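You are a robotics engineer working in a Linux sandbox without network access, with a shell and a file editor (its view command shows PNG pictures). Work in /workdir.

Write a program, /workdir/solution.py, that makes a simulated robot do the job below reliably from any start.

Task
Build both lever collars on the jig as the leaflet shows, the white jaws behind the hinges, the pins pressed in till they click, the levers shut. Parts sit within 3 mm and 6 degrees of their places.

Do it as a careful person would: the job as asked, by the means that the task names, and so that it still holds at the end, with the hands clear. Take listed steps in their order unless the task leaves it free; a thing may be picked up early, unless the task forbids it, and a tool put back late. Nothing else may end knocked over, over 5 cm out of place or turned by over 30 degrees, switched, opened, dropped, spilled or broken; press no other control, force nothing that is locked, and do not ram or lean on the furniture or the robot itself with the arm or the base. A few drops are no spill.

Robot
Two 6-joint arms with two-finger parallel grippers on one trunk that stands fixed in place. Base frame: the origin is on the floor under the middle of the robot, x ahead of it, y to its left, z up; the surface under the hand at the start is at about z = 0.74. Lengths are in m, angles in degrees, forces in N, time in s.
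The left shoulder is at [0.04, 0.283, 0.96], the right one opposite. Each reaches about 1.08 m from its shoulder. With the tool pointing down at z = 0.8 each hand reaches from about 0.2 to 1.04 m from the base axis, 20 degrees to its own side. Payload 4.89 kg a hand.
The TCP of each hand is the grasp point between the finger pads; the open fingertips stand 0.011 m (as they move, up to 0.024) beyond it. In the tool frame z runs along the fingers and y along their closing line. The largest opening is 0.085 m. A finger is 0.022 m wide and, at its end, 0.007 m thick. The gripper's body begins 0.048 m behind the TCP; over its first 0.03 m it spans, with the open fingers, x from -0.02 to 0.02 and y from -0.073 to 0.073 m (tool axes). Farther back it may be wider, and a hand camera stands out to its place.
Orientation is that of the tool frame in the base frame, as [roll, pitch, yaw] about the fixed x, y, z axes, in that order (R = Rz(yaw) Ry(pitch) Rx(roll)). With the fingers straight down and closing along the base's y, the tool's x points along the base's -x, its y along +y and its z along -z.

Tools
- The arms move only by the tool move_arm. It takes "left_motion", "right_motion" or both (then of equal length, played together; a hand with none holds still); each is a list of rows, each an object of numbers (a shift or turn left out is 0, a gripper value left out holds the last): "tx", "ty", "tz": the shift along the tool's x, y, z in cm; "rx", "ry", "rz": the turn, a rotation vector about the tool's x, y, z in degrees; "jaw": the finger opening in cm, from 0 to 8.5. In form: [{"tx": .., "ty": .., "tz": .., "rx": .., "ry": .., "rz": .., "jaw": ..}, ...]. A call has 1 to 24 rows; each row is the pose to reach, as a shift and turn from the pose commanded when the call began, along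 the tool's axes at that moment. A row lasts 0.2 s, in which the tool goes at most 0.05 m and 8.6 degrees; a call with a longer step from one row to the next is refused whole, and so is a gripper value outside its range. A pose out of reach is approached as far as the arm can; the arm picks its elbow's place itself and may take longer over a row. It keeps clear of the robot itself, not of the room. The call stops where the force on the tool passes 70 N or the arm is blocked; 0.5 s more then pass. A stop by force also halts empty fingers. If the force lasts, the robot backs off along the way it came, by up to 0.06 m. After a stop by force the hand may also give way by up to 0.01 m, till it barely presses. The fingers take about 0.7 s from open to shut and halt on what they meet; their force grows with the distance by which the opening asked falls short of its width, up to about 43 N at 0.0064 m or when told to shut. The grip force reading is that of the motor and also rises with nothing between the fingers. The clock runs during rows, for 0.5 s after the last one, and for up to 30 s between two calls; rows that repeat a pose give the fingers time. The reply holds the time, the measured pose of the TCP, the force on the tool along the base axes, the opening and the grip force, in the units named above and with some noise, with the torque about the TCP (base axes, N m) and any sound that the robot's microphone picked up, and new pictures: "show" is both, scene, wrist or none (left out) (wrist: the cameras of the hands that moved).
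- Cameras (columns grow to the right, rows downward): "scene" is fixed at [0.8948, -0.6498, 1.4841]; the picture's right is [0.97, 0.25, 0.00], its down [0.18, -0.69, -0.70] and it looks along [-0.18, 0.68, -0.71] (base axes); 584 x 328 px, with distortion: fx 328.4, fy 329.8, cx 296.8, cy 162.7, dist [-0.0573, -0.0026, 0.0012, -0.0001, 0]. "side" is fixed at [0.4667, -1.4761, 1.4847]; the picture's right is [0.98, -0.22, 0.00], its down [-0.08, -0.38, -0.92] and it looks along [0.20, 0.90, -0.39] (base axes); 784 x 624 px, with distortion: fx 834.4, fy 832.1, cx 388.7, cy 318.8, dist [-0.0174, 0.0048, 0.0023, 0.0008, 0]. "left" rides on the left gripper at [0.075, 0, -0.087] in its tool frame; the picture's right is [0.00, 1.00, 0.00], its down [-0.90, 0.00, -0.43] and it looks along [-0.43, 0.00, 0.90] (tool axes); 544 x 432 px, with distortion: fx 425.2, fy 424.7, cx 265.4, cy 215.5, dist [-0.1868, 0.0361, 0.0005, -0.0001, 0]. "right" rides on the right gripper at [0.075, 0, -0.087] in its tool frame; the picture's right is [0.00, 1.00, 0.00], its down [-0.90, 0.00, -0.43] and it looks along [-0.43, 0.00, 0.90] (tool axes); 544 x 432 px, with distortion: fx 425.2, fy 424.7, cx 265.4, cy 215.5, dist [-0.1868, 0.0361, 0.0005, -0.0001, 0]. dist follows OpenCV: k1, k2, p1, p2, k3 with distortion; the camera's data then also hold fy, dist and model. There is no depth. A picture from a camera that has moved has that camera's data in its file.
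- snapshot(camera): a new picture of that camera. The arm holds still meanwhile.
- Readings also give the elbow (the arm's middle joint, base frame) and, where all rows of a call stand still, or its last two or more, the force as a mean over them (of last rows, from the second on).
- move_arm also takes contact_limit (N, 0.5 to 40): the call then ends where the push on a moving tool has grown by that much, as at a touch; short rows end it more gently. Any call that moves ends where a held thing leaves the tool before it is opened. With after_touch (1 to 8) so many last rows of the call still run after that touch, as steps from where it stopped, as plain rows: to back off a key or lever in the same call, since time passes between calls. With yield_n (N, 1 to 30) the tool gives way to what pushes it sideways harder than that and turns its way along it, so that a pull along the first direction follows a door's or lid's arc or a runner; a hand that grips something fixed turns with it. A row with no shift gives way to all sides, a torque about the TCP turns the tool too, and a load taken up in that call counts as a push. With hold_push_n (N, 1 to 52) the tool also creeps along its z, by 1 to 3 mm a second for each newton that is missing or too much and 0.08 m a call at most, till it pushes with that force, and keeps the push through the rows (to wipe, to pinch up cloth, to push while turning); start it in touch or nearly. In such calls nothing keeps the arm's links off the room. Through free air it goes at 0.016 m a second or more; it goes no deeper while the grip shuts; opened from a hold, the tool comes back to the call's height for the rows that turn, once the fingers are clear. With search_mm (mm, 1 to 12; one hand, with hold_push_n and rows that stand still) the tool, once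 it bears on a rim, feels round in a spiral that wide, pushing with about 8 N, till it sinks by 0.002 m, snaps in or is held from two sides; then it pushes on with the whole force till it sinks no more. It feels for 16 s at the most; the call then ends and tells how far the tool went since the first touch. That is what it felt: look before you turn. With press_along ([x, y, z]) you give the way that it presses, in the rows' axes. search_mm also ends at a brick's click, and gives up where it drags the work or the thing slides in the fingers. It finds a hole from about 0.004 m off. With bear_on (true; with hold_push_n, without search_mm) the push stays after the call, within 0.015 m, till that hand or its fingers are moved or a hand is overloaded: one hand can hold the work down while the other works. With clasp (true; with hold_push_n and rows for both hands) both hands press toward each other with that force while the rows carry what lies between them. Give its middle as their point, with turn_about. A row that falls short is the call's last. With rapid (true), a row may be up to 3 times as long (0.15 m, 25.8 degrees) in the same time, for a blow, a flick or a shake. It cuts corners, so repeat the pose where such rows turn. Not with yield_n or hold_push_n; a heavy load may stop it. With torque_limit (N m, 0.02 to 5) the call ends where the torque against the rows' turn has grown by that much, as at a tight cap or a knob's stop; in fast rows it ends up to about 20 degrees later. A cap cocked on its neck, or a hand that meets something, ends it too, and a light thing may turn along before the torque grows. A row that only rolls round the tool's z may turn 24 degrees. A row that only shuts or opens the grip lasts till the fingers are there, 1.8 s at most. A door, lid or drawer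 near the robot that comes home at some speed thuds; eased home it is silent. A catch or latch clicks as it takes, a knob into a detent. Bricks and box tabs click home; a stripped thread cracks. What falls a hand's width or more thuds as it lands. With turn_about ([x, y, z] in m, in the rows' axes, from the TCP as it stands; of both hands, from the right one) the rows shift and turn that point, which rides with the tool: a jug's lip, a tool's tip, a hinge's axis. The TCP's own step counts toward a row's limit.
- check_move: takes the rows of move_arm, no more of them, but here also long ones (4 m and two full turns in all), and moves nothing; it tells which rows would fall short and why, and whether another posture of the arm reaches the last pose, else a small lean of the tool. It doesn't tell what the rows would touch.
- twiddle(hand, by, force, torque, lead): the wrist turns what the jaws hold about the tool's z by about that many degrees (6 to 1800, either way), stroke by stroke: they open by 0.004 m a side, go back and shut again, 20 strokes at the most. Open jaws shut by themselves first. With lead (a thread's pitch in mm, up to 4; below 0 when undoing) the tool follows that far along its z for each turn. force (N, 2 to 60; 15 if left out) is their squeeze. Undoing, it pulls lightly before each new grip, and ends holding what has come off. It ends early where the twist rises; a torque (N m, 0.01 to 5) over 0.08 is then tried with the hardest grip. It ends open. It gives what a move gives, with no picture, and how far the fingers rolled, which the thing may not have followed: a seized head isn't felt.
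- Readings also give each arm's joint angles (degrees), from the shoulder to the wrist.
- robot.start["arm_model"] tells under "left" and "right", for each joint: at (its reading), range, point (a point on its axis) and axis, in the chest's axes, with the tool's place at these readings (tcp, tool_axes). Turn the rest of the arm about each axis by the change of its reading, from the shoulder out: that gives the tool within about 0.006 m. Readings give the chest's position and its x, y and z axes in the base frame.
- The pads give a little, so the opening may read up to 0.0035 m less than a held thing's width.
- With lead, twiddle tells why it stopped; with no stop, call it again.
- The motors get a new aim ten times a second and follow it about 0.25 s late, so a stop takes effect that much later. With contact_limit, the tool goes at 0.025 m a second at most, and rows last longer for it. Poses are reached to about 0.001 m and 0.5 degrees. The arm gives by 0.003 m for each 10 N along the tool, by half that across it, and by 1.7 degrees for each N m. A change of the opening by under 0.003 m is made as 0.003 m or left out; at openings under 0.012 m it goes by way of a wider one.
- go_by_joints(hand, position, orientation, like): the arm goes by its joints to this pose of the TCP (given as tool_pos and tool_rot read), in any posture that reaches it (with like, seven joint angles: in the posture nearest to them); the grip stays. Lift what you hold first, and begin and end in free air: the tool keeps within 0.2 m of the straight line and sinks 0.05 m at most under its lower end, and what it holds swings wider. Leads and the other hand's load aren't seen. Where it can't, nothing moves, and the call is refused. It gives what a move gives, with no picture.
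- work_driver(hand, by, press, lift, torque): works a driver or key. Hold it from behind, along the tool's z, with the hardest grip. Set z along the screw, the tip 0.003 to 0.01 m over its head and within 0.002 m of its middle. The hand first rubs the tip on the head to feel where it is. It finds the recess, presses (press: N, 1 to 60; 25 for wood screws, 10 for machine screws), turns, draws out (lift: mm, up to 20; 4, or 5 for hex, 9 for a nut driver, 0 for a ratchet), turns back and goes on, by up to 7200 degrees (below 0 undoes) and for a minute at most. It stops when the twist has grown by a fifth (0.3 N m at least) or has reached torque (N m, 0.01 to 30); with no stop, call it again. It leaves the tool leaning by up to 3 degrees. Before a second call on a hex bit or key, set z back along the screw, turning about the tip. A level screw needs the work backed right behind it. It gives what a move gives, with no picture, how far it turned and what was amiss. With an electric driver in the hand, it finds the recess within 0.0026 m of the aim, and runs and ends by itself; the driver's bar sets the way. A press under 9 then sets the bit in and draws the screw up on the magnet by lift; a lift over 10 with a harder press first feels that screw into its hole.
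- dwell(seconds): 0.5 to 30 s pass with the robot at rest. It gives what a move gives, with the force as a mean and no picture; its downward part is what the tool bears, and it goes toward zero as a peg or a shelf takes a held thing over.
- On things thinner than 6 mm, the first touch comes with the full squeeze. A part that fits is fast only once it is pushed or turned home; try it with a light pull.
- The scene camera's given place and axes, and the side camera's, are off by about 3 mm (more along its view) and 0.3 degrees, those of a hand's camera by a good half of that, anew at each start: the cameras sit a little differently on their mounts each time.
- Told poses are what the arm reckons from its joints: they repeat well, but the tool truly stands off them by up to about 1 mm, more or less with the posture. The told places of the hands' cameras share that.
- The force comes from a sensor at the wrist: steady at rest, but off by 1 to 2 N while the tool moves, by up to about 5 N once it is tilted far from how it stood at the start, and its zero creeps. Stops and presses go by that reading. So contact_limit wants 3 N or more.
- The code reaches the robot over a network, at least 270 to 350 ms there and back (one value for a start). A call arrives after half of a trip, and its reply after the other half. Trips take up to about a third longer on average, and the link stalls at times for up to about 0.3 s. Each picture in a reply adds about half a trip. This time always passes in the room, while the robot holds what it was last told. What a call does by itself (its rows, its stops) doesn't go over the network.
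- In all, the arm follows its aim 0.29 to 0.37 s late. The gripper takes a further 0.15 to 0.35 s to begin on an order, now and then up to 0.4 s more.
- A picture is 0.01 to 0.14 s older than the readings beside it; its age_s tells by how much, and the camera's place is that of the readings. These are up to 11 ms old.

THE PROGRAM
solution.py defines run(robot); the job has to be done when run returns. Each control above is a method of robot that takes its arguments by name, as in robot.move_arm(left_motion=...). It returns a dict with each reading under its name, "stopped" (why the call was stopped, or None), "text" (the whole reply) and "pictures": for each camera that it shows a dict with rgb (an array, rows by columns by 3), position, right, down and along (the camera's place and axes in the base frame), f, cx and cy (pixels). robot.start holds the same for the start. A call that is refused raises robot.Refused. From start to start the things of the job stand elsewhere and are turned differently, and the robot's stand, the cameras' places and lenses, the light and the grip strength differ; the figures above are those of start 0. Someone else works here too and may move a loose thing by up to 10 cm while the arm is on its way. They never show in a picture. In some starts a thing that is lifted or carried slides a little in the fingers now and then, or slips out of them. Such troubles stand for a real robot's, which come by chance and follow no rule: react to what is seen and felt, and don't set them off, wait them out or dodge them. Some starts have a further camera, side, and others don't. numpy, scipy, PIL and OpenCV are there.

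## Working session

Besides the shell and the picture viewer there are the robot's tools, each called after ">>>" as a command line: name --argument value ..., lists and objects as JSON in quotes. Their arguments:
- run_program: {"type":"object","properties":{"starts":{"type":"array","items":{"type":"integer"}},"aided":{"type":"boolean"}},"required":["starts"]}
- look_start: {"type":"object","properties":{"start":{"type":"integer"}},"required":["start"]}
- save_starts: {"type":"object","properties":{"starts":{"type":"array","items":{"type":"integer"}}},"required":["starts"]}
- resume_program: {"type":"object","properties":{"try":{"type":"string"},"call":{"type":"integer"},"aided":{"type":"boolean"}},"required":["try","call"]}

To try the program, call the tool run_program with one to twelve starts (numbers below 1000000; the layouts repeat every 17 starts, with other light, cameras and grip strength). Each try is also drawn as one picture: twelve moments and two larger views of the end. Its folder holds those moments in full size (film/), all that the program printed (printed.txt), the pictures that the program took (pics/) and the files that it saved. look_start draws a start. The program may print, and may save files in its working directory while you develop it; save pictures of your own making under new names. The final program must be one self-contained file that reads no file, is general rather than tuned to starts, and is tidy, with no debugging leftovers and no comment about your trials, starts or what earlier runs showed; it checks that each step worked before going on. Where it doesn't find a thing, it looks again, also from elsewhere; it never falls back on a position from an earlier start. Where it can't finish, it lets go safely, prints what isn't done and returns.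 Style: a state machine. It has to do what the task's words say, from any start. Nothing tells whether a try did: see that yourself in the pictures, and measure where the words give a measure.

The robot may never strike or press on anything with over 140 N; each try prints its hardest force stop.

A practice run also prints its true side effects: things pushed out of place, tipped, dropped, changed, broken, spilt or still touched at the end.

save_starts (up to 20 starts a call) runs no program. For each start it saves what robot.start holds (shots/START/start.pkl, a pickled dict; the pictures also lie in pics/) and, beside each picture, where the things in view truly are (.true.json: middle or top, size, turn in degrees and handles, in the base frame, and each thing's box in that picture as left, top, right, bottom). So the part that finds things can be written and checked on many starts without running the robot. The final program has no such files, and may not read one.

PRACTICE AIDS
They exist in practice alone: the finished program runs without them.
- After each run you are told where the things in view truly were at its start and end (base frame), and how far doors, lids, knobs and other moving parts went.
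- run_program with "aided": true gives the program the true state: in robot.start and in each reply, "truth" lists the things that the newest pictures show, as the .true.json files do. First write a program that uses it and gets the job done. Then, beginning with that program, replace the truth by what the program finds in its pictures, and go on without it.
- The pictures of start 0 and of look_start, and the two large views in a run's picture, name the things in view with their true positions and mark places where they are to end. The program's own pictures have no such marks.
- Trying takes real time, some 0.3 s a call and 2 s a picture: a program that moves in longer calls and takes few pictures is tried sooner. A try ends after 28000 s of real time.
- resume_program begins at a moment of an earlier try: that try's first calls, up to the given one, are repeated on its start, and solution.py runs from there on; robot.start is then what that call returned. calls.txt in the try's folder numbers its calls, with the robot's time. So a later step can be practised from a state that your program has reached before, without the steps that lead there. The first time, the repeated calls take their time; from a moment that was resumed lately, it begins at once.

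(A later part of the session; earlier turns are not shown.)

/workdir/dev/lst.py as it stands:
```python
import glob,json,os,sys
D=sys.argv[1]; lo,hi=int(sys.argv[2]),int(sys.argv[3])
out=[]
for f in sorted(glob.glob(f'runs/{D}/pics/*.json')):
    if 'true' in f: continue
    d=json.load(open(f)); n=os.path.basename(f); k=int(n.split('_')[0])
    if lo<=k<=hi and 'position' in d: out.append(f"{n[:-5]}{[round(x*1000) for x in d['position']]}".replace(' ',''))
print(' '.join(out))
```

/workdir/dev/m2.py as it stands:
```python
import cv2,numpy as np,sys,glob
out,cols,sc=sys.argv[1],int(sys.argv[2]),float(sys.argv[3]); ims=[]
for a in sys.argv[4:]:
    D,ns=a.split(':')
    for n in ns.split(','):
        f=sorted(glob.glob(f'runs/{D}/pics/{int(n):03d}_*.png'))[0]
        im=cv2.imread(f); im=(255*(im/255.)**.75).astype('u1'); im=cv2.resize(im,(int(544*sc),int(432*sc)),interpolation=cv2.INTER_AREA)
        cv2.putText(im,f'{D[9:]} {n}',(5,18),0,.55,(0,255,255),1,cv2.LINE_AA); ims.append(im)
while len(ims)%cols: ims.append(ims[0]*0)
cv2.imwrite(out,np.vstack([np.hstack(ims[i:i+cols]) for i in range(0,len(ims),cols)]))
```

```bash
cd /workdir && cat src/c_vision.py src/e_world.py
```

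```text
# ----------------------------------------------------------------------------
# Vision: the known shapes are fitted to the edges in the pictures.
# ----------------------------------------------------------------------------

class View:
    """One picture with its camera."""

    def __init__(self, picture):
        axes = np.array([picture["right"], picture["down"], picture["along"]], float).T
        self.at = pose(1000 * np.array(picture["position"], float), Rotation.from_matrix(axes).as_matrix())
        self.focal = np.array([picture["f"], picture.get("fy", picture["f"])], float)
        self.centre = np.array([picture["cx"], picture["cy"]], float)
        self.dist = np.array(picture.get("dist", np.zeros(5)), float)
        self.rgb = np.asarray(picture["rgb"], np.float32)
        self.size = np.array(self.rgb.shape[1::-1])
        self.tool, self.opening, self.hiding, self._tints = None, None, [], {}
        colours = self.rgb[::4, ::4].reshape(-1, 3)
        light = colours.mean(1)
        grey = ((np.ptp(colours, axis=1) < 0.25 * light) & (light > np.percentile(light, 30))
                & (2 * colours[:, 1] - colours[:, 0] - colours[:, 2] < 0.1 * light))
        white = np.median(colours[grey], 0) if grey.mean() > 0.02 else np.full(3, 160.0)
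        exposure = white.mean() / np.clip(white.mean(), 120, 200)
        self.balanced = cv2.GaussianBlur(self.rgb, (0, 0), 0.8) / white * exposure

    def _bend(self, p):
        k1, k2, p1, p2, k3 = self.dist
        x, y = p[..., 0], p[..., 1]
        r2 = np.minimum(x * x + y * y, 1.5)
        grow = 1 + r2 * (k1 + r2 * (k2 + r2 * k3))
        return np.stack([x * grow + 2 * p1 * x * y + p2 * (r2 + 2 * x * x),
                         y * grow + 2 * p2 * x * y + p1 * (r2 + 2 * y * y)], -1)

    def project(self, points, at=None):
        local = apply(inv(self.at if at is None else at), points)
        return self._bend(local[..., :2] / np.maximum(local[..., 2:], 1.0)) * self.focal + self.centre

    def rays(self, pixels, at=None):
        bent = (np.asarray(pixels, float) - self.centre) / self.focal
        p = bent.copy()
        for _ in range(10):
            p += bent - self._bend(p)
        return unit(np.concatenate([p, np.ones_like(p[..., :1])], -1)) @ (self.at if at is None else at)[:3, :3].T

    def on_level(self, pixels, z):
        """Where the pixels' rays meet the level z."""
        rays = self.rays(pixels)
        return self.at[:3, 3] + rays * ((z - self.at[2, 3]) / np.minimum(rays[..., 2:], -1e-3))

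    def inside(self, pixels, margin=2):
        return np.all((pixels >= margin) & (pixels <= self.size - 1 - margin), -1)

    def tint(self, stuff):
        """A picture that is high where the colour is that of the stuff and low on its surroundings."""
        if stuff not in self._tints:
            self._tints[stuff] = TINTS[stuff](cv2.GaussianBlur(self.rgb, (0, 0), 0.7)).astype(np.float32)
        return self._tints[stuff]

    def likeness(self, stuff):
        """A picture that is 1 where the colour could be that of the stuff and 0 where it can't."""
        red, green, blue = np.moveaxis(self.balanced, -1, 0)
        light, most = self.balanced.mean(-1), self.balanced.max(-1) + 0.1
        if stuff == ORANGE:
            return ramp((red - green) / most, 0.23, 0.33)
        if stuff == BLUE:
            return ramp((blue - red) / most, 0.2, 0.3) * ramp((blue - green) / most, 0.08, 0.16)
        tinge = np.abs(red - blue) / (most + 0.15 * (stuff == BLACK))
        plain = ramp(tinge, 0.3, 0.2) * ramp((green - (red + blue) / 2) / most, 0.09, 0.05)
        if stuff == BLACK:
            return plain * ramp(light, 0.5, 0.33)
        return plain * ramp(light, *((0.3, 0.45) if stuff == WHITE else (0.1, 0.2)))

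    def like(self, stuff, pixels):
        """How like the stuff these pixels look."""
        x, y = np.round(pixels).astype(int).T
        return self.likeness(stuff)[y, x]

    def cover(self, things, stuffs=None):
        """A picture that is 1 where these things' solids of these stuffs lie."""
        mask = np.zeros(self.rgb.shape[:2], np.uint8)
        for thing in things:
            for solid in thing.shape.solids:
                if stuffs is None or solid.stuff in stuffs:
                    points = apply(thing.at, np.r_[solid.corners, solid.corners[solid.edges].mean(1)])
                    if ((points - self.at[:3, 3]) @ self.at[:3, 2]).min() > 5:
                        hull = cv2.convexHull(np.round(self.project(points) * 4).astype(np.int32))
                        cv2.fillConvexPoly(mask, hull, 1, shift=2)
        return mask

    def wireframe(self, things):
        """A picture that is 1 on all edges of these things."""
        mask = np.zeros(self.rgb.shape[:2], np.uint8)
        for thing in things:
            lines = apply(thing.at, np.linspace(thing.shape.ends[:, 0], thing.shape.ends[:, 1], 12, axis=1))
            cv2.polylines(mask, list(np.round(self.project(lines)).astype(np.int32)), False, 1)
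        return mask


def ramp(value, zero, one):
    return np.clip((value - zero) / (one - zero), 0, 1).astype(np.float32)


def sample(image, pixels):
    flat = np.asarray(pixels, np.float32).reshape(-1, pixels.shape[-2], 2)
    values = cv2.remap(image, flat[..., 0], flat[..., 1], cv2.INTER_CUBIC, borderMode=cv2.BORDER_REPLICATE)
    return values.reshape(pixels.shape[:-1] + image.shape[2:])


def lightness(rgb):
    return np.log(rgb.mean(-1) + 12)


TINTS = {
    ORANGE: lambda c: 2.0 * (c[..., 0] - np.maximum(c[..., 1], c[..., 2])) / (c[..., 0] + 15),
    BLUE: lambda c: 2.0 * (c[..., 2] - c[..., 0]) / (c[..., 2] + 15),
    WOOD: lambda c: 2.0 * (c[..., 0] - c[..., 2]) / (c[..., 0] + 15),
    BLACK: lambda c: -lightness(c),
    FINGER: lambda c: -lightness(c),
}


class Edges:
    """Points on those edges of one thing that a view should show."""

    def __init__(self, view, camera, thing, others, spacing=4.0):
        shape, eye = thing.shape, camera[:3, 3]
        facing = np.einsum("efk,ek->ef", shape.faces, apply(inv(thing.at), eye) - shape.ends.mean(1)) > 0
        shown = np.flatnonzero(np.where(shape.smooth, facing[:, 0] != facing[:, 1], facing.any(1)))
        tips = view.project(apply(thing.at, shape.ends[shown]), camera)
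        share = np.minimum(np.linalg.norm(tips[:, 1] - tips[:, 0], axis=1) / spacing, 80)
        count = np.diff(np.floor(np.r_[0, np.cumsum(share)] + 0.5)).astype(int)
        self.edge = np.repeat(shown, count)
        rank = np.arange(count.sum()) - np.repeat(np.cumsum(count) - count, count)
        self.part = (rank + 0.5) / np.repeat(count, count)
        points = self.points(thing)
        pixels = view.project(points, camera)
        along = unit(shape.ends[self.edge, 1] - shape.ends[self.edge, 0]) @ thing.at[:3, :3].T
        along = unit(view.project(points + 0.1 * along, camera) - pixels)
        across = along[:, ::-1] * (1, -1)
        distance = np.linalg.norm(points - eye, axis=1)
        rays = np.concatenate([unit(points - eye)] + [view.rays(pixels + k * across, camera) for k in (-0.7, 0.7)])
        depth, stuff, normal, which = (a.reshape((3, len(points)) + a.shape[1:])
                                       for a in cast([thing] + list(others), eye, rays))
        with np.errstate(invalid="ignore"):
            step = ~(np.abs(depth[1] - depth[2]) < 2.5 + distance / 100)
        crease = (np.sum(normal[1] * normal[2], 1) < 0.9) | (stuff[1] != stuff[2])
        flip = np.where(which[1] == which[2], depth[2] < depth[1], which[2] == 0)
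        across[flip] *= -1
        own, beyond = np.where(flip, stuff[2], stuff[1]), np.where(flip, stuff[1], stuff[2])
        outline = (which[1] == 0) != (which[2] == 0)
        veiled = ((which[1:] > 0) & (depth[1:] < distance - 1)).any(0)
        keep = (view.inside(pixels, 4) & ((points - eye) @ camera[:3, 2] > 20) & (depth[0] > distance - 0.15) & ~veiled
                & (which[1:] == 0).any(0) & (step | crease | outline | shape.drawn[self.edge])
                & ~((own == beyond) & np.isin(own, FEATURELESS) & ~shape.drawn[self.edge]))
        self.edge, self.part, self.pixels, self.across = self.edge[keep], self.part[keep], pixels[keep], across[keep]
        self.own, self.beyond, self.outline = own[keep], beyond[keep], outline[keep]

    def points(self, thing):
        a, b = thing.shape.ends[self.edge, 0], thing.shape.ends[self.edge, 1]
        return apply(thing.at, a + (b - a) * self.part[:, None])

    def shared(self, view, things):
        """Which of the points were found on a line along which an edge of these things runs."""
        lines = self.found + np.arange(-30, 31, 5)[:, None, None] * self.across[:, ::-1] * (1, -1)
        x, y = np.clip(np.round(lines), 0, view.size - 1).astype(int).T
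        return cv2.dilate(view.wireframe(things), np.ones((5, 5), np.uint8))[y, x].mean(1) > 0.8

    def measure(self, view, reach):
        """Looks across each point for the edge in the picture: sets `found` (pixels) and `trust` (0 to 1)."""
        self.found, self.trust = self.pixels.copy(), np.zeros(len(self.pixels))
        if not len(self.pixels):
            return
        steps = np.arange(-reach - 1.5, reach + 1.6, 0.5)
        lines = self.pixels[:, None] + steps[:, None] * self.across[:, None]
        along = self.across[:, None, ::-1] * (1, -1)
        colour = sum(sample(view.rgb, lines + k * along) for k in (-1.2, 0, 1.2)) / 3
        slope = ndimage.gaussian_filter1d(colour, 1.3, axis=1, order=1, mode="nearest") * 2
        strength = np.sqrt(np.mean(slope ** 2, -1))
        merit = strength / (colour.mean(-1) + 30) * 8
        right_way = np.zeros_like(merit)
        for stuff in TINTS:
            for sign, here, there in ((-1, self.own, self.beyond), (1, self.beyond, self.own)):
                rows = (here == stuff) & (there != stuff)
                if rows.any():
                    tint = sum(sample(view.tint(stuff), lines[rows] + k * along[rows]) for k in (-1.2, 1.2)) / 2
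                    change = sign * ndimage.gaussian_filter1d(tint, 2.0, axis=1, order=1, mode="nearest") * 2
                    right_way[rows] = np.maximum(right_way[rows], np.clip(change / 0.05, 0.02, 1.0))
        merit *= np.where(right_way > 0, right_way, 1.0)
        peak = np.zeros_like(strength, bool)
        peak[:, 3:-3] = (strength[:, 3:-3] >= strength[:, 2:-4]) & (strength[:, 3:-3] > strength[:, 4:-2])
        score = peak * np.tanh(merit / 1.5) * np.exp(-0.5 * (steps / (0.8 * reach)) ** 2)
        rows, best = np.arange(len(score)), np.clip(score.argmax(1), 1, len(steps) - 2)
        before, top, after = (strength[rows, best + k] for k in (-1, 0, 1))
        offset = steps[best] + 0.25 * np.clip((before - after) / np.minimum(before - 2 * top + after, -1e-6), -1, 1)
        self.found = self.pixels + offset[:, None] * self.across
        contrast = np.clip((merit[rows, best] - 0.08) / 0.35, 0, 1)
        self.trust = peak[rows, best] * contrast * np.clip(top / 2.5 - 0.3, 0, 1)


class Fit:
    """Finds the numbers v for which scenes(v) best explains the edges in the pictures.

    scenes(v) lists (view, camera pose, things to fit, other things that may hide them).
    `spread` is how far each number is expected to lie from 0; `reaches` are how far edges are sought, round by round.
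    """

    def __init__(self, scenes, spread, reaches):
        spread = np.asarray(spread, float)
        self.scenes, self.v = scenes, np.zeros(len(spread))
        for reach in reaches:
            self.edges = []
            for k, (view, camera, things, others) in enumerate(scenes(self.v)):
                for n, thing in enumerate(things):
                    edges = Edges(view, camera, thing, things[:n] + things[n + 1:] + list(others))
                    edges.measure(view, reach)
                    self.edges.append((k, n, edges))
            self.trust = np.concatenate([e.trust for _, _, e in self.edges])
            self.outline = np.concatenate([e.outline for _, _, e in self.edges])
            misses = self._misses(self.v)
            slopes = np.array([(self._misses(self.v + d) - misses) / 0.01 for d in 0.01 * np.eye(len(spread))]).T
            move = np.zeros(len(spread))
            for width in np.geomspace(reach, max(0.2 * reach, 0.5), 8):
                left = misses + slopes @ move
                weight = self.trust / (1 + (left / width) ** 2) ** 2 / 0.6 ** 2
                information = slopes.T @ (slopes * weight[:, None]) + np.diag(spread ** -2.0)
                move -= np.linalg.solve(information, slopes.T @ (weight * left) + (self.v + move) / spread ** 2)
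            self.v = self.v + move
        self.agree = self.trust * np.exp(-0.5 * (self._misses(self.v) / 0.8) ** 2)
        self.score = float(self.agree.sum() / max(len(self.agree), 15))

    def _misses(self, v):
        """How far each edge point lies from where it was found, in pixels."""
        scenes, misses = self.scenes(v), []
        for k, n, edges in self.edges:
            view, camera, things, _ = scenes[k]
            misses.append(np.sum((view.project(edges.points(things[n]), camera) - edges.found) * edges.across, 1))
        return np.concatenate(misses)



# ----------------------------------------------------------------------------
# What is known of the work place.
# ----------------------------------------------------------------------------

class Part(Thing):
    """A thing of the job.  One that is fitted or held rides on its `base`."""

    def __init__(self, kind, at, known=True):
        self.kind, self.base, self.known, self.glimpsed = kind, None, known, False
        super().__init__(kind.shape, at)

    @property
    def at(self):
        return self.local if self.base is None else self.base.at @ self.local

    @at.setter
    def at(self, at):
        self.local = at if self.base is None else inv(self.base.at) @ at

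    @property
    def middle(self):
        return apply(self.at, self.kind.middle)

    def ride(self, base):
        at, self.base = self.at, base
        self.at = at

    def lose(self, glimpsed=True):
        """Its place is to be found anew.  One that was `glimpsed` is likely to be close to its last pose."""
        self.known, self.glimpsed = False, glimpsed


class World:
    """The board, the jig and the parts."""

    def __init__(self, jig):
        self.jig, self.board, self.parts = Part(JIG, plumb(jig)), Part(BOARD, plumb(jig) @ inv(JIG_ON_BOARD)), []
        self.empty_grips = []    # where a part was thought to be, and the fingers closed on nothing

    @property
    def table(self):
        return self.board.at[2, 3] - BOARD_THICKNESS

    def things(self, *but):
        return [p for p in [self.board, self.jig] + self.parts if p.known and p not in but]

    def level(self, points):
        """The height of the table, the board or the jig under each point."""
        heights = np.full(len(points), self.table)
        for plate in (self.board, self.jig):
            within = np.abs(apply(inv(plate.at), points)[:, :2]) < plate.shape.solids[0].corners.max(0)[:2]
            heights[within.all(1) & plate.known] = plate.at[2, 3]
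        return heights

    def doubts(self, point):
        """Whether the fingers have closed on nothing at this point more than once."""
        return sum(np.linalg.norm(place - point) < 6 for place in self.empty_grips) > 1

    def in_work_area(self, point, margin=0.0):
        x, y, _ = apply(inv(self.board.at), point)
        return -172 - margin < x < 175 + margin and abs(y) < 520 + margin


class Relief:
    """The heights of all that stands about, on a grid of 1 mm."""

    def __init__(self, world, *but):
        centre = world.board.at[:2, 3]
        self.corner, self.wall, self._grown = centre - (500, 750), centre[1] + WALL, {}
        self.heights = np.full((900, 1500), world.table, np.float32)
        self.heights[665:] = world.table + 60 + 0.6 * np.arange(235)[:, None]    # the leaflet's stand and the tray
        solids = [apply(thing.at, solid.corners) for thing in world.things(*but) for solid in thing.shape.solids]
        for corners in sorted(solids, key=lambda c: c[:, 2].max()):
            hull = cv2.convexHull(np.round((corners[:, 1::-1] - self.corner[::-1]) * 16).astype(np.int32))
            cv2.fillConvexPoly(self.heights, hull, float(corners[:, 2].max()), shift=4)

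    def rise(self, points, margin=0):
        """How far the points must be raised to pass over all that is within the margin of them."""
        if margin not in self._grown:
            form = cv2.MORPH_ELLIPSE if margin < 12 else cv2.MORPH_RECT
            self._grown[margin] = cv2.dilate(self.heights, cv2.getStructuringElement(form, (2 * margin + 1,) * 2))
        i, j = (np.clip(points[..., k] - (self.corner[k] - 0.5), 0, n - 1).astype(np.int32)
                for k, n in enumerate(self.heights.shape))
        return (self._grown[margin][i, j] - points[..., 2]).max(-1)
```

```bash
cd /workdir && cat src/h_job.py | sed -n 1,420p
```

```text
# ----------------------------------------------------------------------------
# The job, as a state machine.
# ----------------------------------------------------------------------------

# How many parts there are of each kind, and at which end of the board they are looked for first.
STOCK = ((RING, 2, (0, 290)), (LEVER, 2, (0, 290)), (JAW, 2, (-56, -245)), (PAD, 6, (-56, -245)), (PIN, 2, (50, -235)))
LEVER_OPEN = turn(Z, -12)                        # how a lever stands until it is pinned
LEVER_BESIDE = shift(0.5, 19.5) @ turn(Z, -38)   # on the rib, before it slides between the lugs
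# Heights over the seat: where a part enters, where it is surely in, where it is let go; and a step of search.
ENTRIES = {RING: (5, 2.7, -2, 1.4), PAD: (31, 25, 17, 0.7), JAW: (31, 25, 17, 0.7), PIN: (35, 23.5, 17, 1.3)}
BESIDE_HOLE = (-10.5, 0)                         # on the ring's top, from the hinge
SEARCH_PATTERN = np.r_[[(0, 0), (0, 0)], circle(1, 4), circle(1.7, 6, 45)]
SLIDE_GAPS = (0.55, 0.9, 0.3, 0.55, 1.2)         # between a sliding lever and the rib, try by try
PRESS_FORCES = {PIN: (15, 25, 35, 45, 52, 52), PAD: (8, 20), JAW: (8, 20)}
LANE = 62.0                                      # from the rings' axes to where parts are carried past
TRIES_PER_STEP, MOST_TROUBLES = 10, 60


def raised(T, level):
    return shift(z=max(level - T[2, 3], 0)) @ T


def levelled(T, onto):
    """The pose T with the height and the tilt of `onto`."""
    return onto @ nudge(difference(onto, T) * (1, 1, 0, 0, 0, 1))


class Step:
    """One item of the leaflet: a part of some kind goes to its seat on the jig or on the ring of an earlier step.

    `after` are the steps that must be done first.  A step that `shuts` an earlier one turns that one's lever home.
    """

    def __init__(self, name, kind, local, on, after=(), shuts=None):
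        self.name, self.kind, self.local, self.on, self.after, self.shuts = name, kind, local, on, after, shuts
        self.part, self.done, self.clicked, self.failures = None, False, False, 0

    @property
    def base(self):
        return self.on.part if isinstance(self.on, Step) else self.on

    @property
    def seat(self):
        return self.base.at @ self.local

    def error(self, at):
        """Shift and turn from the seat to a part's pose."""
        return min((difference(self.seat, at @ spin) for spin in self.kind.alike), key=lambda v: np.abs(v[3:]).sum())

    def engaged(self, part):
        """Whether the part is in its seat already, so that it is to be set right there."""
        v = self.error(part.at)
        aside, above, tilt = {RING: (3, 2.5, 6), LEVER: (14, 3.5, 10), PIN: (2.5, 32, 9)}.get(self.kind, (2.5, 26, 9))
        return np.hypot(*v[:2]) < aside and -3.5 < v[2] < above and np.hypot(*v[3:5]) < tilt and -70 < v[5] < 15

    def sits(self):
        """Whether a ring or a lever is where the step is to bring it."""
        v = self.error(self.part.at)
        if self.kind is LEVER:
            return -2.5 < v[5] < 4.5 if self.shuts else np.hypot(*v[:2]) < 1.3 and -26 < v[5] < 4
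        return np.hypot(*v[:2]) < 2 and abs(v[5]) < 1.8

    def doubt(self):
        """The steps on which this one builds are to be checked again."""
        for earlier in self.after:
            earlier.done = False

    def stations(self, part):
        if self.kind is LEVER:
            return [self.seat @ LEVER_OPEN] + [self.seat @ LEVER_BESIDE] * (not self.engaged(part))
        return [self.seat @ shift(z=max(ENTRIES[self.kind][2], 0))]


def leaflet(jig):
    rings = [Step(f"ring {k + 1}", RING, boss, jig) for k, boss in enumerate(BOSSES)]
    jaws = [Step(f"jaw in {ring.name}", JAW, SLOTS[0], ring, [ring]) for ring in rings]
    pads = [Step(f"pad {k} in {ring.name}", PAD, SLOTS[k], ring, [ring]) for ring in rings for k in (1, 2, 3)]
    levers = [Step(f"lever of {ring.name}", LEVER, HINGE @ shift(z=LEDGE_HEIGHT), ring, [ring]) for ring in rings]
    pins = [Step(f"pin of {lever.on.name}", PIN, HINGE @ shift(z=1), lever.on, [lever.on, lever]) for lever in levers]
    shuts = [Step(f"shutting the {lever.name}", LEVER, lever.local, lever.on, [lever.on, lever, pin], lever)
             for lever, pin in zip(levers, pins)]
    return rings + jaws + pads + levers + pins + shuts


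class Job:
    """Each state is a method that returns the next one."""

    def __init__(self, robot):
        self.link = Link(robot)
        self.hands = self.left, self.right = Hand(self.link, "left"), Hand(self.link, "right")
        self.world = self.step = self.leg = self.held = self.picked_at = self.origin = None
        self.hand, self.steps, self.troubles, self.inspections = self.right, [], 0, 0

    def run(self):
        state = self.find_jig
        while state:
            try:
                state = state()
            except (Trouble, ValueError, self.link.robot.Refused) as trouble:
                print("trouble:", trouble)
                self.troubles += 1
                if self.step:
                    self.step.failures += 1
                state = self.recover if self.troubles < MOST_TROUBLES + 5 else None
        undone = [step.name for step in self.steps if not step.done] if self.steps else ["the whole job"]
        print("not done: " + ", ".join(undone) if undone else "both collars are built")

    # -- moving and looking ---------------------------------------------------

    def go(self, *goals, **options):
        stopped = self.hand.move(*goals, **options)
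        self.check_hold(stopped)
        if stopped:
            raise Trouble(stopped)

    def feel(self, *goals, limit=4.0, step=2.0):
        """Goes slowly through the goals.  Tells whether a touch ended the move."""
        stopped = self.hand.move(*goals, step=step, swing=2.5, contact_limit=limit)
        self.check_hold(stopped)
        return bool(stopped)

    def check_hold(self, stopped):
        part = self.held
        if part and (self.hand.opening < self.leg.grip.narrowest - 0.5 or "left the tool" in (stopped or "")):
            self.held = None
            part.ride(None)
            if np.hypot(*self.step.error(part.at)[:2]) < 15:
                self.step.part = part    # it may have fallen into its seat
            else:
                part.lose(glimpsed=False)
            raise Trouble(f"the {part.kind.name} has left the fingers")

    def tool_for(self, at):
        """The tool's pose with the held part at this pose."""
        return at @ inv(self.held.local)

    def clear_level(self, tools, jaw=None):
        """The lowest height of the tool at which it passes over everything with these poses."""
        gripper = Gripper(*sorted((self.hand.opening, self.hand.opening if jaw is None else jaw)))
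        points = np.r_[gripper.fingers, gripper.body]
        if self.held:
            points = np.r_[points, apply(self.held.local, self.held.kind.skin[::3])]
        relief, tools = Relief(self.world, self.held), np.array(tools)
        placed = carried(tools, points)
        rise = np.maximum(relief.rise(placed, 10) + (14 if self.held else 9),
                          relief.rise(Posture(self.hand, tools).joints, 60) + 65)
        if apart(tools[0], tools[-1])[0] > 40:    # things may have been moved meanwhile
            rise = np.maximum(rise, self.world.board.at[2, 3] + 50 - placed[..., 2].min(-1))
        return (tools[:, 2, 3] + rise).max()

    def way_round(self, goal):
        """The stops by which a small held part passes beside the open rings instead of over them."""
        part, jig = self.held, self.world.jig.at
        start, end = (apply(inv(jig) @ T @ part.local, part.kind.middle)[:2] for T in (self.hand.aim, goal))
        axes = np.array(BOSSES)[:, :2, 3]
        gaps = np.linalg.norm(np.linspace(start, end, 60)[:, None] - axes, axis=-1)
        if np.all(gaps.min(0) > np.minimum(gaps[[0, -1]].min(0) - 3, 45)):
            return []
        lanes = axes[0, 0] + np.array([-LANE, LANE])
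        for lane in sorted(lanes, key=lambda x: abs(x - end[0]) + 0.1 * abs(x - start[0])):
            ys = np.clip((start[1], end[1]), axes[1, 1] - LANE, axes[0, 1] + LANE)
            stops = [pose(jig[:3, :2] @ ((lane, y) - end)) @ goal for y in ys]
            if np.all(Posture(self.hand, shift(z=25) @ np.array(stops)).strain < 4):
                return stops
        return []

    def travel(self, goal, jaw=None):
        """Rises as far as needed, crosses over, and comes down to the goal."""
        hand = self.hand
        stops = (self.way_round(goal) if self.held and self.held.kind is not RING else []) + [goal]
        way = [T for A, B in zip([hand.aim] + stops, stops) for T in hand.between(A, B, 10, 4)]
        level = self.clear_level([hand.aim] + way, jaw) if self.world else 950
        if level > hand.aim[2, 3] + 1:
            self.go(raised(hand.aim, level), step=25)
        for remaining in (stops, [goal], [goal]):
            self.go(*[raised(T, level) for T in remaining], jaw=jaw, step=30 if self.held else 45)
            if apart(hand.aim, raised(goal, level))[0] < 1.5:
                break
        if level > goal[2, 3] + 0.5:
            self.go(goal, step=15)
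        hand.parked = False
        if np.any(np.array(apart(hand.aim, goal)) > (3, 1.5)):
            raise Trouble("the arm fell short")

    def park(self):
        if not self.hand.parked:
            self.travel(upright((520, 360 * self.hand.side, 1020)), 85)
            self.hand.parked = True

    def use(self, hand):
        """Only one hand is over the work at a time."""
        if hand is not self.hand:
            self.park()
            self.hand = hand

    def views_of(self, points, distance, count, hands=None, earlier=()):
        """Looks at these points from several sides, all with one hand."""
        points, views = np.reshape(points, (-1, 3)), []
        for _ in range(count):
            hand, tool = vantage(hands or self.hands, self.world, points, distance, [*earlier, *views])
            self.use(hand)
            self.travel(tool, 85)
            views.append(hand.look())
            hands = [hand]
        return views

    def look_from_above(self, height=45):
        """Rises from where the tool is, opens the fingers and looks."""
        aim = self.hand.aim
        self.go(raised(aim, max(aim[2, 3] + height, self.clear_level([aim], 85))), step=15)
        return self.hand.look(85)

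    def sight(self, part, views, spread, guess=None, reaches=(8, 5, 3, 2), axes=None):
        """Fits a part from a guess.  The gleam on a pin can mislead a wide search, so a narrow one is tried as well."""
        guess, others = part.at if guess is None else guess, self.world.things(part)
        return max((Sighting(part.kind, guess, views, others, spread, widths, axes)
                    for widths in [reaches] + [(2, 2)] * (part.kind is PIN)), key=lambda s: s.belief)

    def refresh_base(self, views):
        """Measures anew where the jig and the step's ring stand."""
        jig, base = self.world.jig, self.step.base
        for part in dict.fromkeys((jig, base)):
            spread = (2, 2, 0.4, 0.05, 0.05, 0.5 if part is jig else 4)
            sighting = self.sight(part, views, spread, reaches=(12, 7, 4, 2.5, 2))
            if sighting.confirms(0.3):
                part.at = levelled(sighting.at, part.at)
            elif part is base and sighting.views:
                jig.lose()
                for step in self.step.after[:1]:
                    step.done = False
                raise Trouble(f"the {part.kind.name} is not where it was")

    def refresh_held(self, view):
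        """Measures where the held part sits in the fingers, in which it may have slid."""
        part = self.held
        level = unit(cross(self.hand.tool[:3, 1], Z))
        turned = np.linalg.norm(cross(self.hand.tool[2, :3], self.picked_at[2, :3]))

        def fit(spread, slide=0.0, reaches=(6, 3, 2)):
            return self.sight(part, [view], spread, shift(z=-slide) @ part.at, reaches=reaches,
                              axes=np.c_[level, cross(Z, level), Z])

        if part.kind is PIN:    # reflections blur its width, and so its distance; its height is felt
            best = fit((0.4, 0.3 + 0.3 * turned, 2, 0.2 + 3 * turned, 0.3, 0.3), reaches=(10, 6, 3, 2))
            best.at = shift(z=part.middle[2] - apply(best.at, PIN.middle)[2]) @ best.at
        elif part.kind is LEVER:
            firm = fit((0.5 + turned, 0.3, 0.6, 0.2, 0.3 + turned, 1))
            slid = fit((2.5 + turned, 0.3, 0.8, 0.2, 2.3 + turned, 1), reaches=(14, 9, 6, 3, 2))
            best = slid if slid.belief > firm.belief and apart(slid.at, part.at)[0] > 2 else firm
        else:
            best = max((fit((0.5 + turned, 0.3, 2, 0.2, 0.3 + turned, 0.3), slide) for slide in (0, 3.5, 7)),
                       key=lambda s: s.belief - 0.008 * apart(s.at, part.at)[0])
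        if best.confirms(0.22):
            part.at = best.at

    def stand_on(self, height):
        """The held part has touched down on something at this height over its seat."""
        self.held.at = shift(z=height - self.step.error(self.held.at)[2]) @ self.held.at

    def let_go(self):
        part, self.held = self.held, None
        part.ride(None)
        self.hand.grip(self.leg.grip.opening)

    # -- states: getting to know the work place -------------------------------

    def find_jig(self):
        """Looks for the jig in the first pictures, and then from above, sweeping the table if need be."""
        for hand in self.hands:
            self.hand = hand
            self.park()
        first = sight_jig([View(picture) for picture in self.link.robot.start["pictures"].values()])
        places = [(x, y) for x in (720, 860) for y in (-100, 150, -350, 400)]
        for x, y in ([first.at[:2, 3]] if first else []) + places:
            self.use(self.left if y > 100 else self.right)
            self.travel(upright((min(x - 110, 700), y, 1030)), 85)
            jig = sight_jig([self.hand.look()])
            if jig and jig.belief > 0.35 and jig.shown > 0.6:
                self.world = World(jig.at)
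                self.steps = leaflet(self.world.jig)
                return self.survey
        return self.finish

    def survey(self):
        """Calibrates both hand cameras on the jig, and looks over both ends of the board."""
        world, views = self.world, {}
        for hand in (self.right, self.left):
            hand.mount = np.zeros(6)
            near = self.views_of(apply(world.jig.at, (0, 25 * hand.side, 0)), 210, 3, [hand])
            hand.mount, world.jig.at, score = calibrate(near, world.jig.at, [])
            if score < 0.45:
                raise Trouble("the jig can't be measured")
            places = apply(world.board.at, [(0, -245, 0)] if hand is self.right else [(0, 210, 0), (0, 370, 0)])
            views[hand] = [view for place in places for view in self.views_of(place, 320, 2, [hand])]
        world.board.at = world.jig.at @ inv(JIG_ON_BOARD)
        board = self.sight(world.board, views[self.right] + views[self.left], (5, 5, 0.2, 0.02, 0.02, 2))
        world.board.at = plumb(board.at)
        world.parts = []
        for place in RACK_PLACES:
            self.add([PAD, JAW], world.board.at @ place, views[self.right], (1.5, 4, 0.3, 0.05, 0.05, 2))
        for x, y in HOLDERS:
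            self.add([PIN], world.board.at @ shift(x, y), views[self.right], (1, 1, 0.3, 0.05, 0.05, 0.05))
        unsure = []
        for kind, count, home in STOCK:
            for _ in range(count - sum(part.kind is kind for part in world.parts)):
                part = Part(kind, world.board.at @ shift(*home), known=False)
                world.parts.append(part)
                sighting = search(world, kind, views[self.left], part.middle, 250) if home[1] > 0 else None
                if sighting:
                    part.at, part.known = sighting.at, True
                    if sighting.belief < 0.5 or sighting.at[2, 2] < 0.999:
                        unsure.append(part)
        for part in unsure:
            part.lose()
        return self.locate

    def add(self, kinds, at, views, spread):
        """Takes note of the part that stands at this place of a rack or holder, if one does."""
        others = self.world.things()
        best = max((Sighting(kind, at, views, others, spread, (5, 3, 2)) for kind in kinds), key=lambda s: s.belief)
        if best.belief > 0.2:
            self.world.parts.append(Part(best.kind, best.at))

    def locate(self):
        """Finds the jig and every part whose place isn't known."""
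        world = self.world
        if not world.jig.known:
            self.find_jig_again()
        for part in list(world.parts):
            if not part.known and not self.hunt(part):
                print(f"a {part.kind.name} can't be found")
                world.parts.remove(part)
        return self.choose

    def find_jig_again(self):
        """Looks for the jig, with all that is on it, where it was and wherever something blue is seen."""
        world, jig, earlier = self.world, self.world.jig, []
        last = jig.at
        for distance in (300, 380, 450):
            views = self.views_of(last[:3, 3], distance, 2, earlier=earlier)
            earlier += views
            for guess in [last] + [levelled(at, last) for view in views for at in jig_guesses(view)]:
                jig.at = guess
                riders = [part for part in world.parts if part.base]
                sighting = Sighting(JIG, guess, views, riders, (15, 15, 0.3, 0.05, 0.05, 8), (14, 9, 5, 3))
                if sighting.belief > 0.4 and sighting.shown > 0.5:
                    jig.at, jig.known = levelled(sighting.at, last), True
                    return
            jig.at = last
        raise Trouble("the jig can't be seen")

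    def hunt(self, part):
        """Looks for a part ever farther from where it was, and makes sure of it from close by."""
        world, kind, last = self.world, part.kind, part.middle * (1, 1, 0) + (0, 0, self.world.board.at[2, 3])
        far = 340 if kind in (RING, LEVER) else 270
        around = [last + 170 * flat(angle) for angle in range(90, 450, 60)]
        board = sorted(apply(world.board.at, spread_over((-80, -400, 0), (80, 400, 0), (2, 5, 1))),
                       key=lambda p: np.linalg.norm(p - last))
        if part.glimpsed and self.examine(part):
            return True
        elsewhere, earlier = [(p, far) for p in around + board if world.in_work_area(p)], []
        for centre, distance in [(last, far), (last, 0.75 * far)] + elsewhere:
            try:
                views = self.views_of(centre, distance, 2, earlier=earlier[-2:])
            except Trouble:
                continue
            earlier += views
            sighting = search(world, kind, views, centre, 0.5 * distance)
            if sighting:
                part.at = sighting.at
                if self.examine(part):
                    return True
        return False

    def examine(self, part):
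        """Looks at a glimpsed part from three sides.  Tells whether it is there."""
        part.glimpsed = False
        points = apply(part.at, part.kind.skin[::len(part.kind.skin) // 25])
        views = self.views_of(points, 150 + part.kind.radius, 3)
        sighting = search(self.world, part.kind, views, part.middle, 25, [part.at])
        if sighting:
            part.at, part.known = sighting.at, True
        return part.known

    # -- states: fitting one part ---------------------------------------------

    def choose(self):
        """Takes the next step of the leaflet that can be done."""
        def possible(step):
            return (not step.done and step.failures < TRIES_PER_STEP and all(s.done for s in step.after)
                    and (step.shuts or step.part or self.loose(step.kind)))

        self.step = step = next(filter(possible, self.steps), None)
        if not step:
            return self.inspect
        print("step:", step.name)
        if step.shuts:
            step.part = step.shuts.part
            return self.shut
        step.part = step.part or next(filter(step.engaged, self.loose(step.kind)), None)
        return self.check_again if step.part else self.plan

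    def loose(self, kind):
        return [p for p in self.world.parts if p.kind is kind and not any(step.part is p for step in self.steps)]

    def plan(self):
        """Chooses the part, the hand and the grasp; after failures it tries other ways."""
        step = self.step
        parts = [step.part] if step.part else self.loose(step.kind)
        whim = 0.7 * max(step.failures - 1, 0)
        legs = [Leg(self.world, self.hands, part, step.stations(part), whim=whim) for part in parts]
        self.leg = min(legs, key=lambda leg: leg.cost + np.linalg.norm(leg.part.middle - step.seat[:3, 3]) / 300)
        if self.leg.cost > REGRASP + 4 and not step.engaged(self.leg.part):
            self.leg = min((Leg(self.world, self.hands, part, step.stations(part), True, whim) for part in parts[:2]),
                           key=lambda leg: leg.cost)
        if not np.isfinite(self.leg.cost):
            self.leg.part.lose()
            raise Trouble(f"no way to take the {step.kind.name}")
```

```bash
cd /workdir && python3 dev/lst.py 027_start131 246 2000; grep -n -i "left\b.*tool\|stopped" runs/027_start131/calls.txt | head -5; head -c 1500 runs/027_start131/calls.txt
```

```text
246_right[812,-95,944] 252_right[812,-94,962] 262_right[788,-515,931] 272_right[740,-446,1005] 274_right[760,-207,971] 277_right[799,-334,926] 280_right[806,-492,904] 282_right[695,-428,905] 284_right[630,-363,879] 288_right[866,-499,880] 290_right[822,-450,927] 292_right[699,-362,905] 294_right[842,-310,906] 297_right[805,-98,1005] 299_right[639,-140,970] 301_right[714,-595,1004] 304_right[868,-670,970] 307_right[855,-311,971] 309_right[956,-431,1021] 312_right[856,-142,971] 314_right[724,-277,921] 316_right[656,-457,970] 319_right[841,-502,922] 321_right[917,-337,1020] 324_right[816,-182,970] 327_right[645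,-553,1003] 329_right[763,-676,970] 332_right[912,-425,1004] 334_right[860,-313,922] 336_right[779,-341,930] 338_right[740,-488,909] 341_right[840,-488,909] 343_right[639,-119,1004] 345_right[763,36,971] 349_right[868,-276,970] 351_right[917,-137,1020] 353_right[639,80,1005] 355_right[537,8,922] 357_right[858,-126,922] 360_right[858,-127,922] 364_left[644,313,1003] 366_left[856,383,970] 369_left[868,124,971] 371_left[969,219,1004] 375_right[730,-515,932] 383_right[710,-202,944] 388_right[709,-201,962] 399_left[882,265,921] 408_left[728,-63,897] 413_left[731,-41,890] 416_left[731,-41,935] 419_right[745,-74,974] 424_right[745,-75,925] 426_right[746,-79,925] 430_right[746,-79,970] 433_left[789,55,919] 441_left[736,151,884] 447_left[736,151,916] 451_right[760,127,921] 460_right[728,-182,897] 465_right[729,-159,891] 467_right[729,-158,891] 470_right[730,-158,937] 472_right[799,-357,944] 485_right[718,18,956] 491_right[719,17,976] 501_right[788,-522,834] 514_right[742,-182,986] 520_right[741,-182,1005] 530_right[666,-138,944] 537_right[674,-144,939] 539_right[669,-257,945] 546_right[676,-262,940] 548_right[709,-115,996] 551_right[748,62,970] 554_right[869,-148,969] 556_right[829,-231,997] 558_right[641,-181,970] 560_right[792,-53,969]
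1 2.2 s move_arm
2 4.0 s move_arm
3 7.6 s move_arm
4 9.6 s move_arm
5 12.0 s move_arm
6 13.1 s move_arm
7 14.3 s move_arm
8 19.8 s move_arm
9 20.9 s move_arm
10 25.8 s move_arm
11 30.4 s move_arm
12 31.6 s move_arm
13 34.3 s move_arm
14 35.5 s move_arm
15 40.9 s move_arm
16 42.0 s move_arm
17 44.3 s move_arm
18 47.8 s move_arm
19 49.1 s move_arm
20 54.1 s move_arm
21 55.3 s move_arm
22 59.4 s move_arm
23 63.0 s move_arm
24 64.1 s move_arm
25 66.5 s move_arm
26 67.7 s move_arm
27 73.2 s move_arm
28 74.4 s move_arm
29 77.5 s move_arm
30 79.5 s move_arm
31 83.9 s move_arm
32 85.3 s move_arm
33 118.0 s move_arm
34 120.6 s move_arm
35 121.8 s move_arm
36 126.2 s move_arm
37 127.3 s move_arm
38 138.1 s move_arm
39 139.2 s move_arm
40 143.8 s move_arm
41 148.1 s move_arm
42 149.4 s move_arm
43 153.5 s move_arm
44 157.4 s move_arm
45 158.6 s move_arm
46 164.5 s move_arm
47 165.6 s move_arm
48 167.0 s move_arm
49 169.0 s move_arm
50 172.0 s move_arm
51 174.2 s move_arm
52 175.6 s move_arm
53 177.7 s move_arm
54 179.0 s move_arm
55 180.2 s move_arm
56 182.1 s move_arm
57 184.5 s move_arm
58 185.6 s move_arm
59 187.4 s move_arm
60 189.2 s move_arm
61 190.4 s move_arm
62 195.3 s move_arm
63 196.4 s move_arm
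64 197.9 s move_arm
65 199.8 s move_arm
66 202.8 s move_arm
67 205.1 s move_arm
68 206.8 s move_arm
69 210.9 s move_arm
70 212.6 s move_arm
71 213.7 s move_arm
72 215.6 s move_arm
73 217.9 s move_arm
74 219.1 s move_arm
75 220.8 s move_arm
76 222.3 s move_arm
77 223.5 s move_arm
78 22
```

```bash
cd /workdir && python3 dev/m2.py v/a.png 3 1 027_start131:262,272,277,280,282,284,288,290,292
```

```text
(no output)
```

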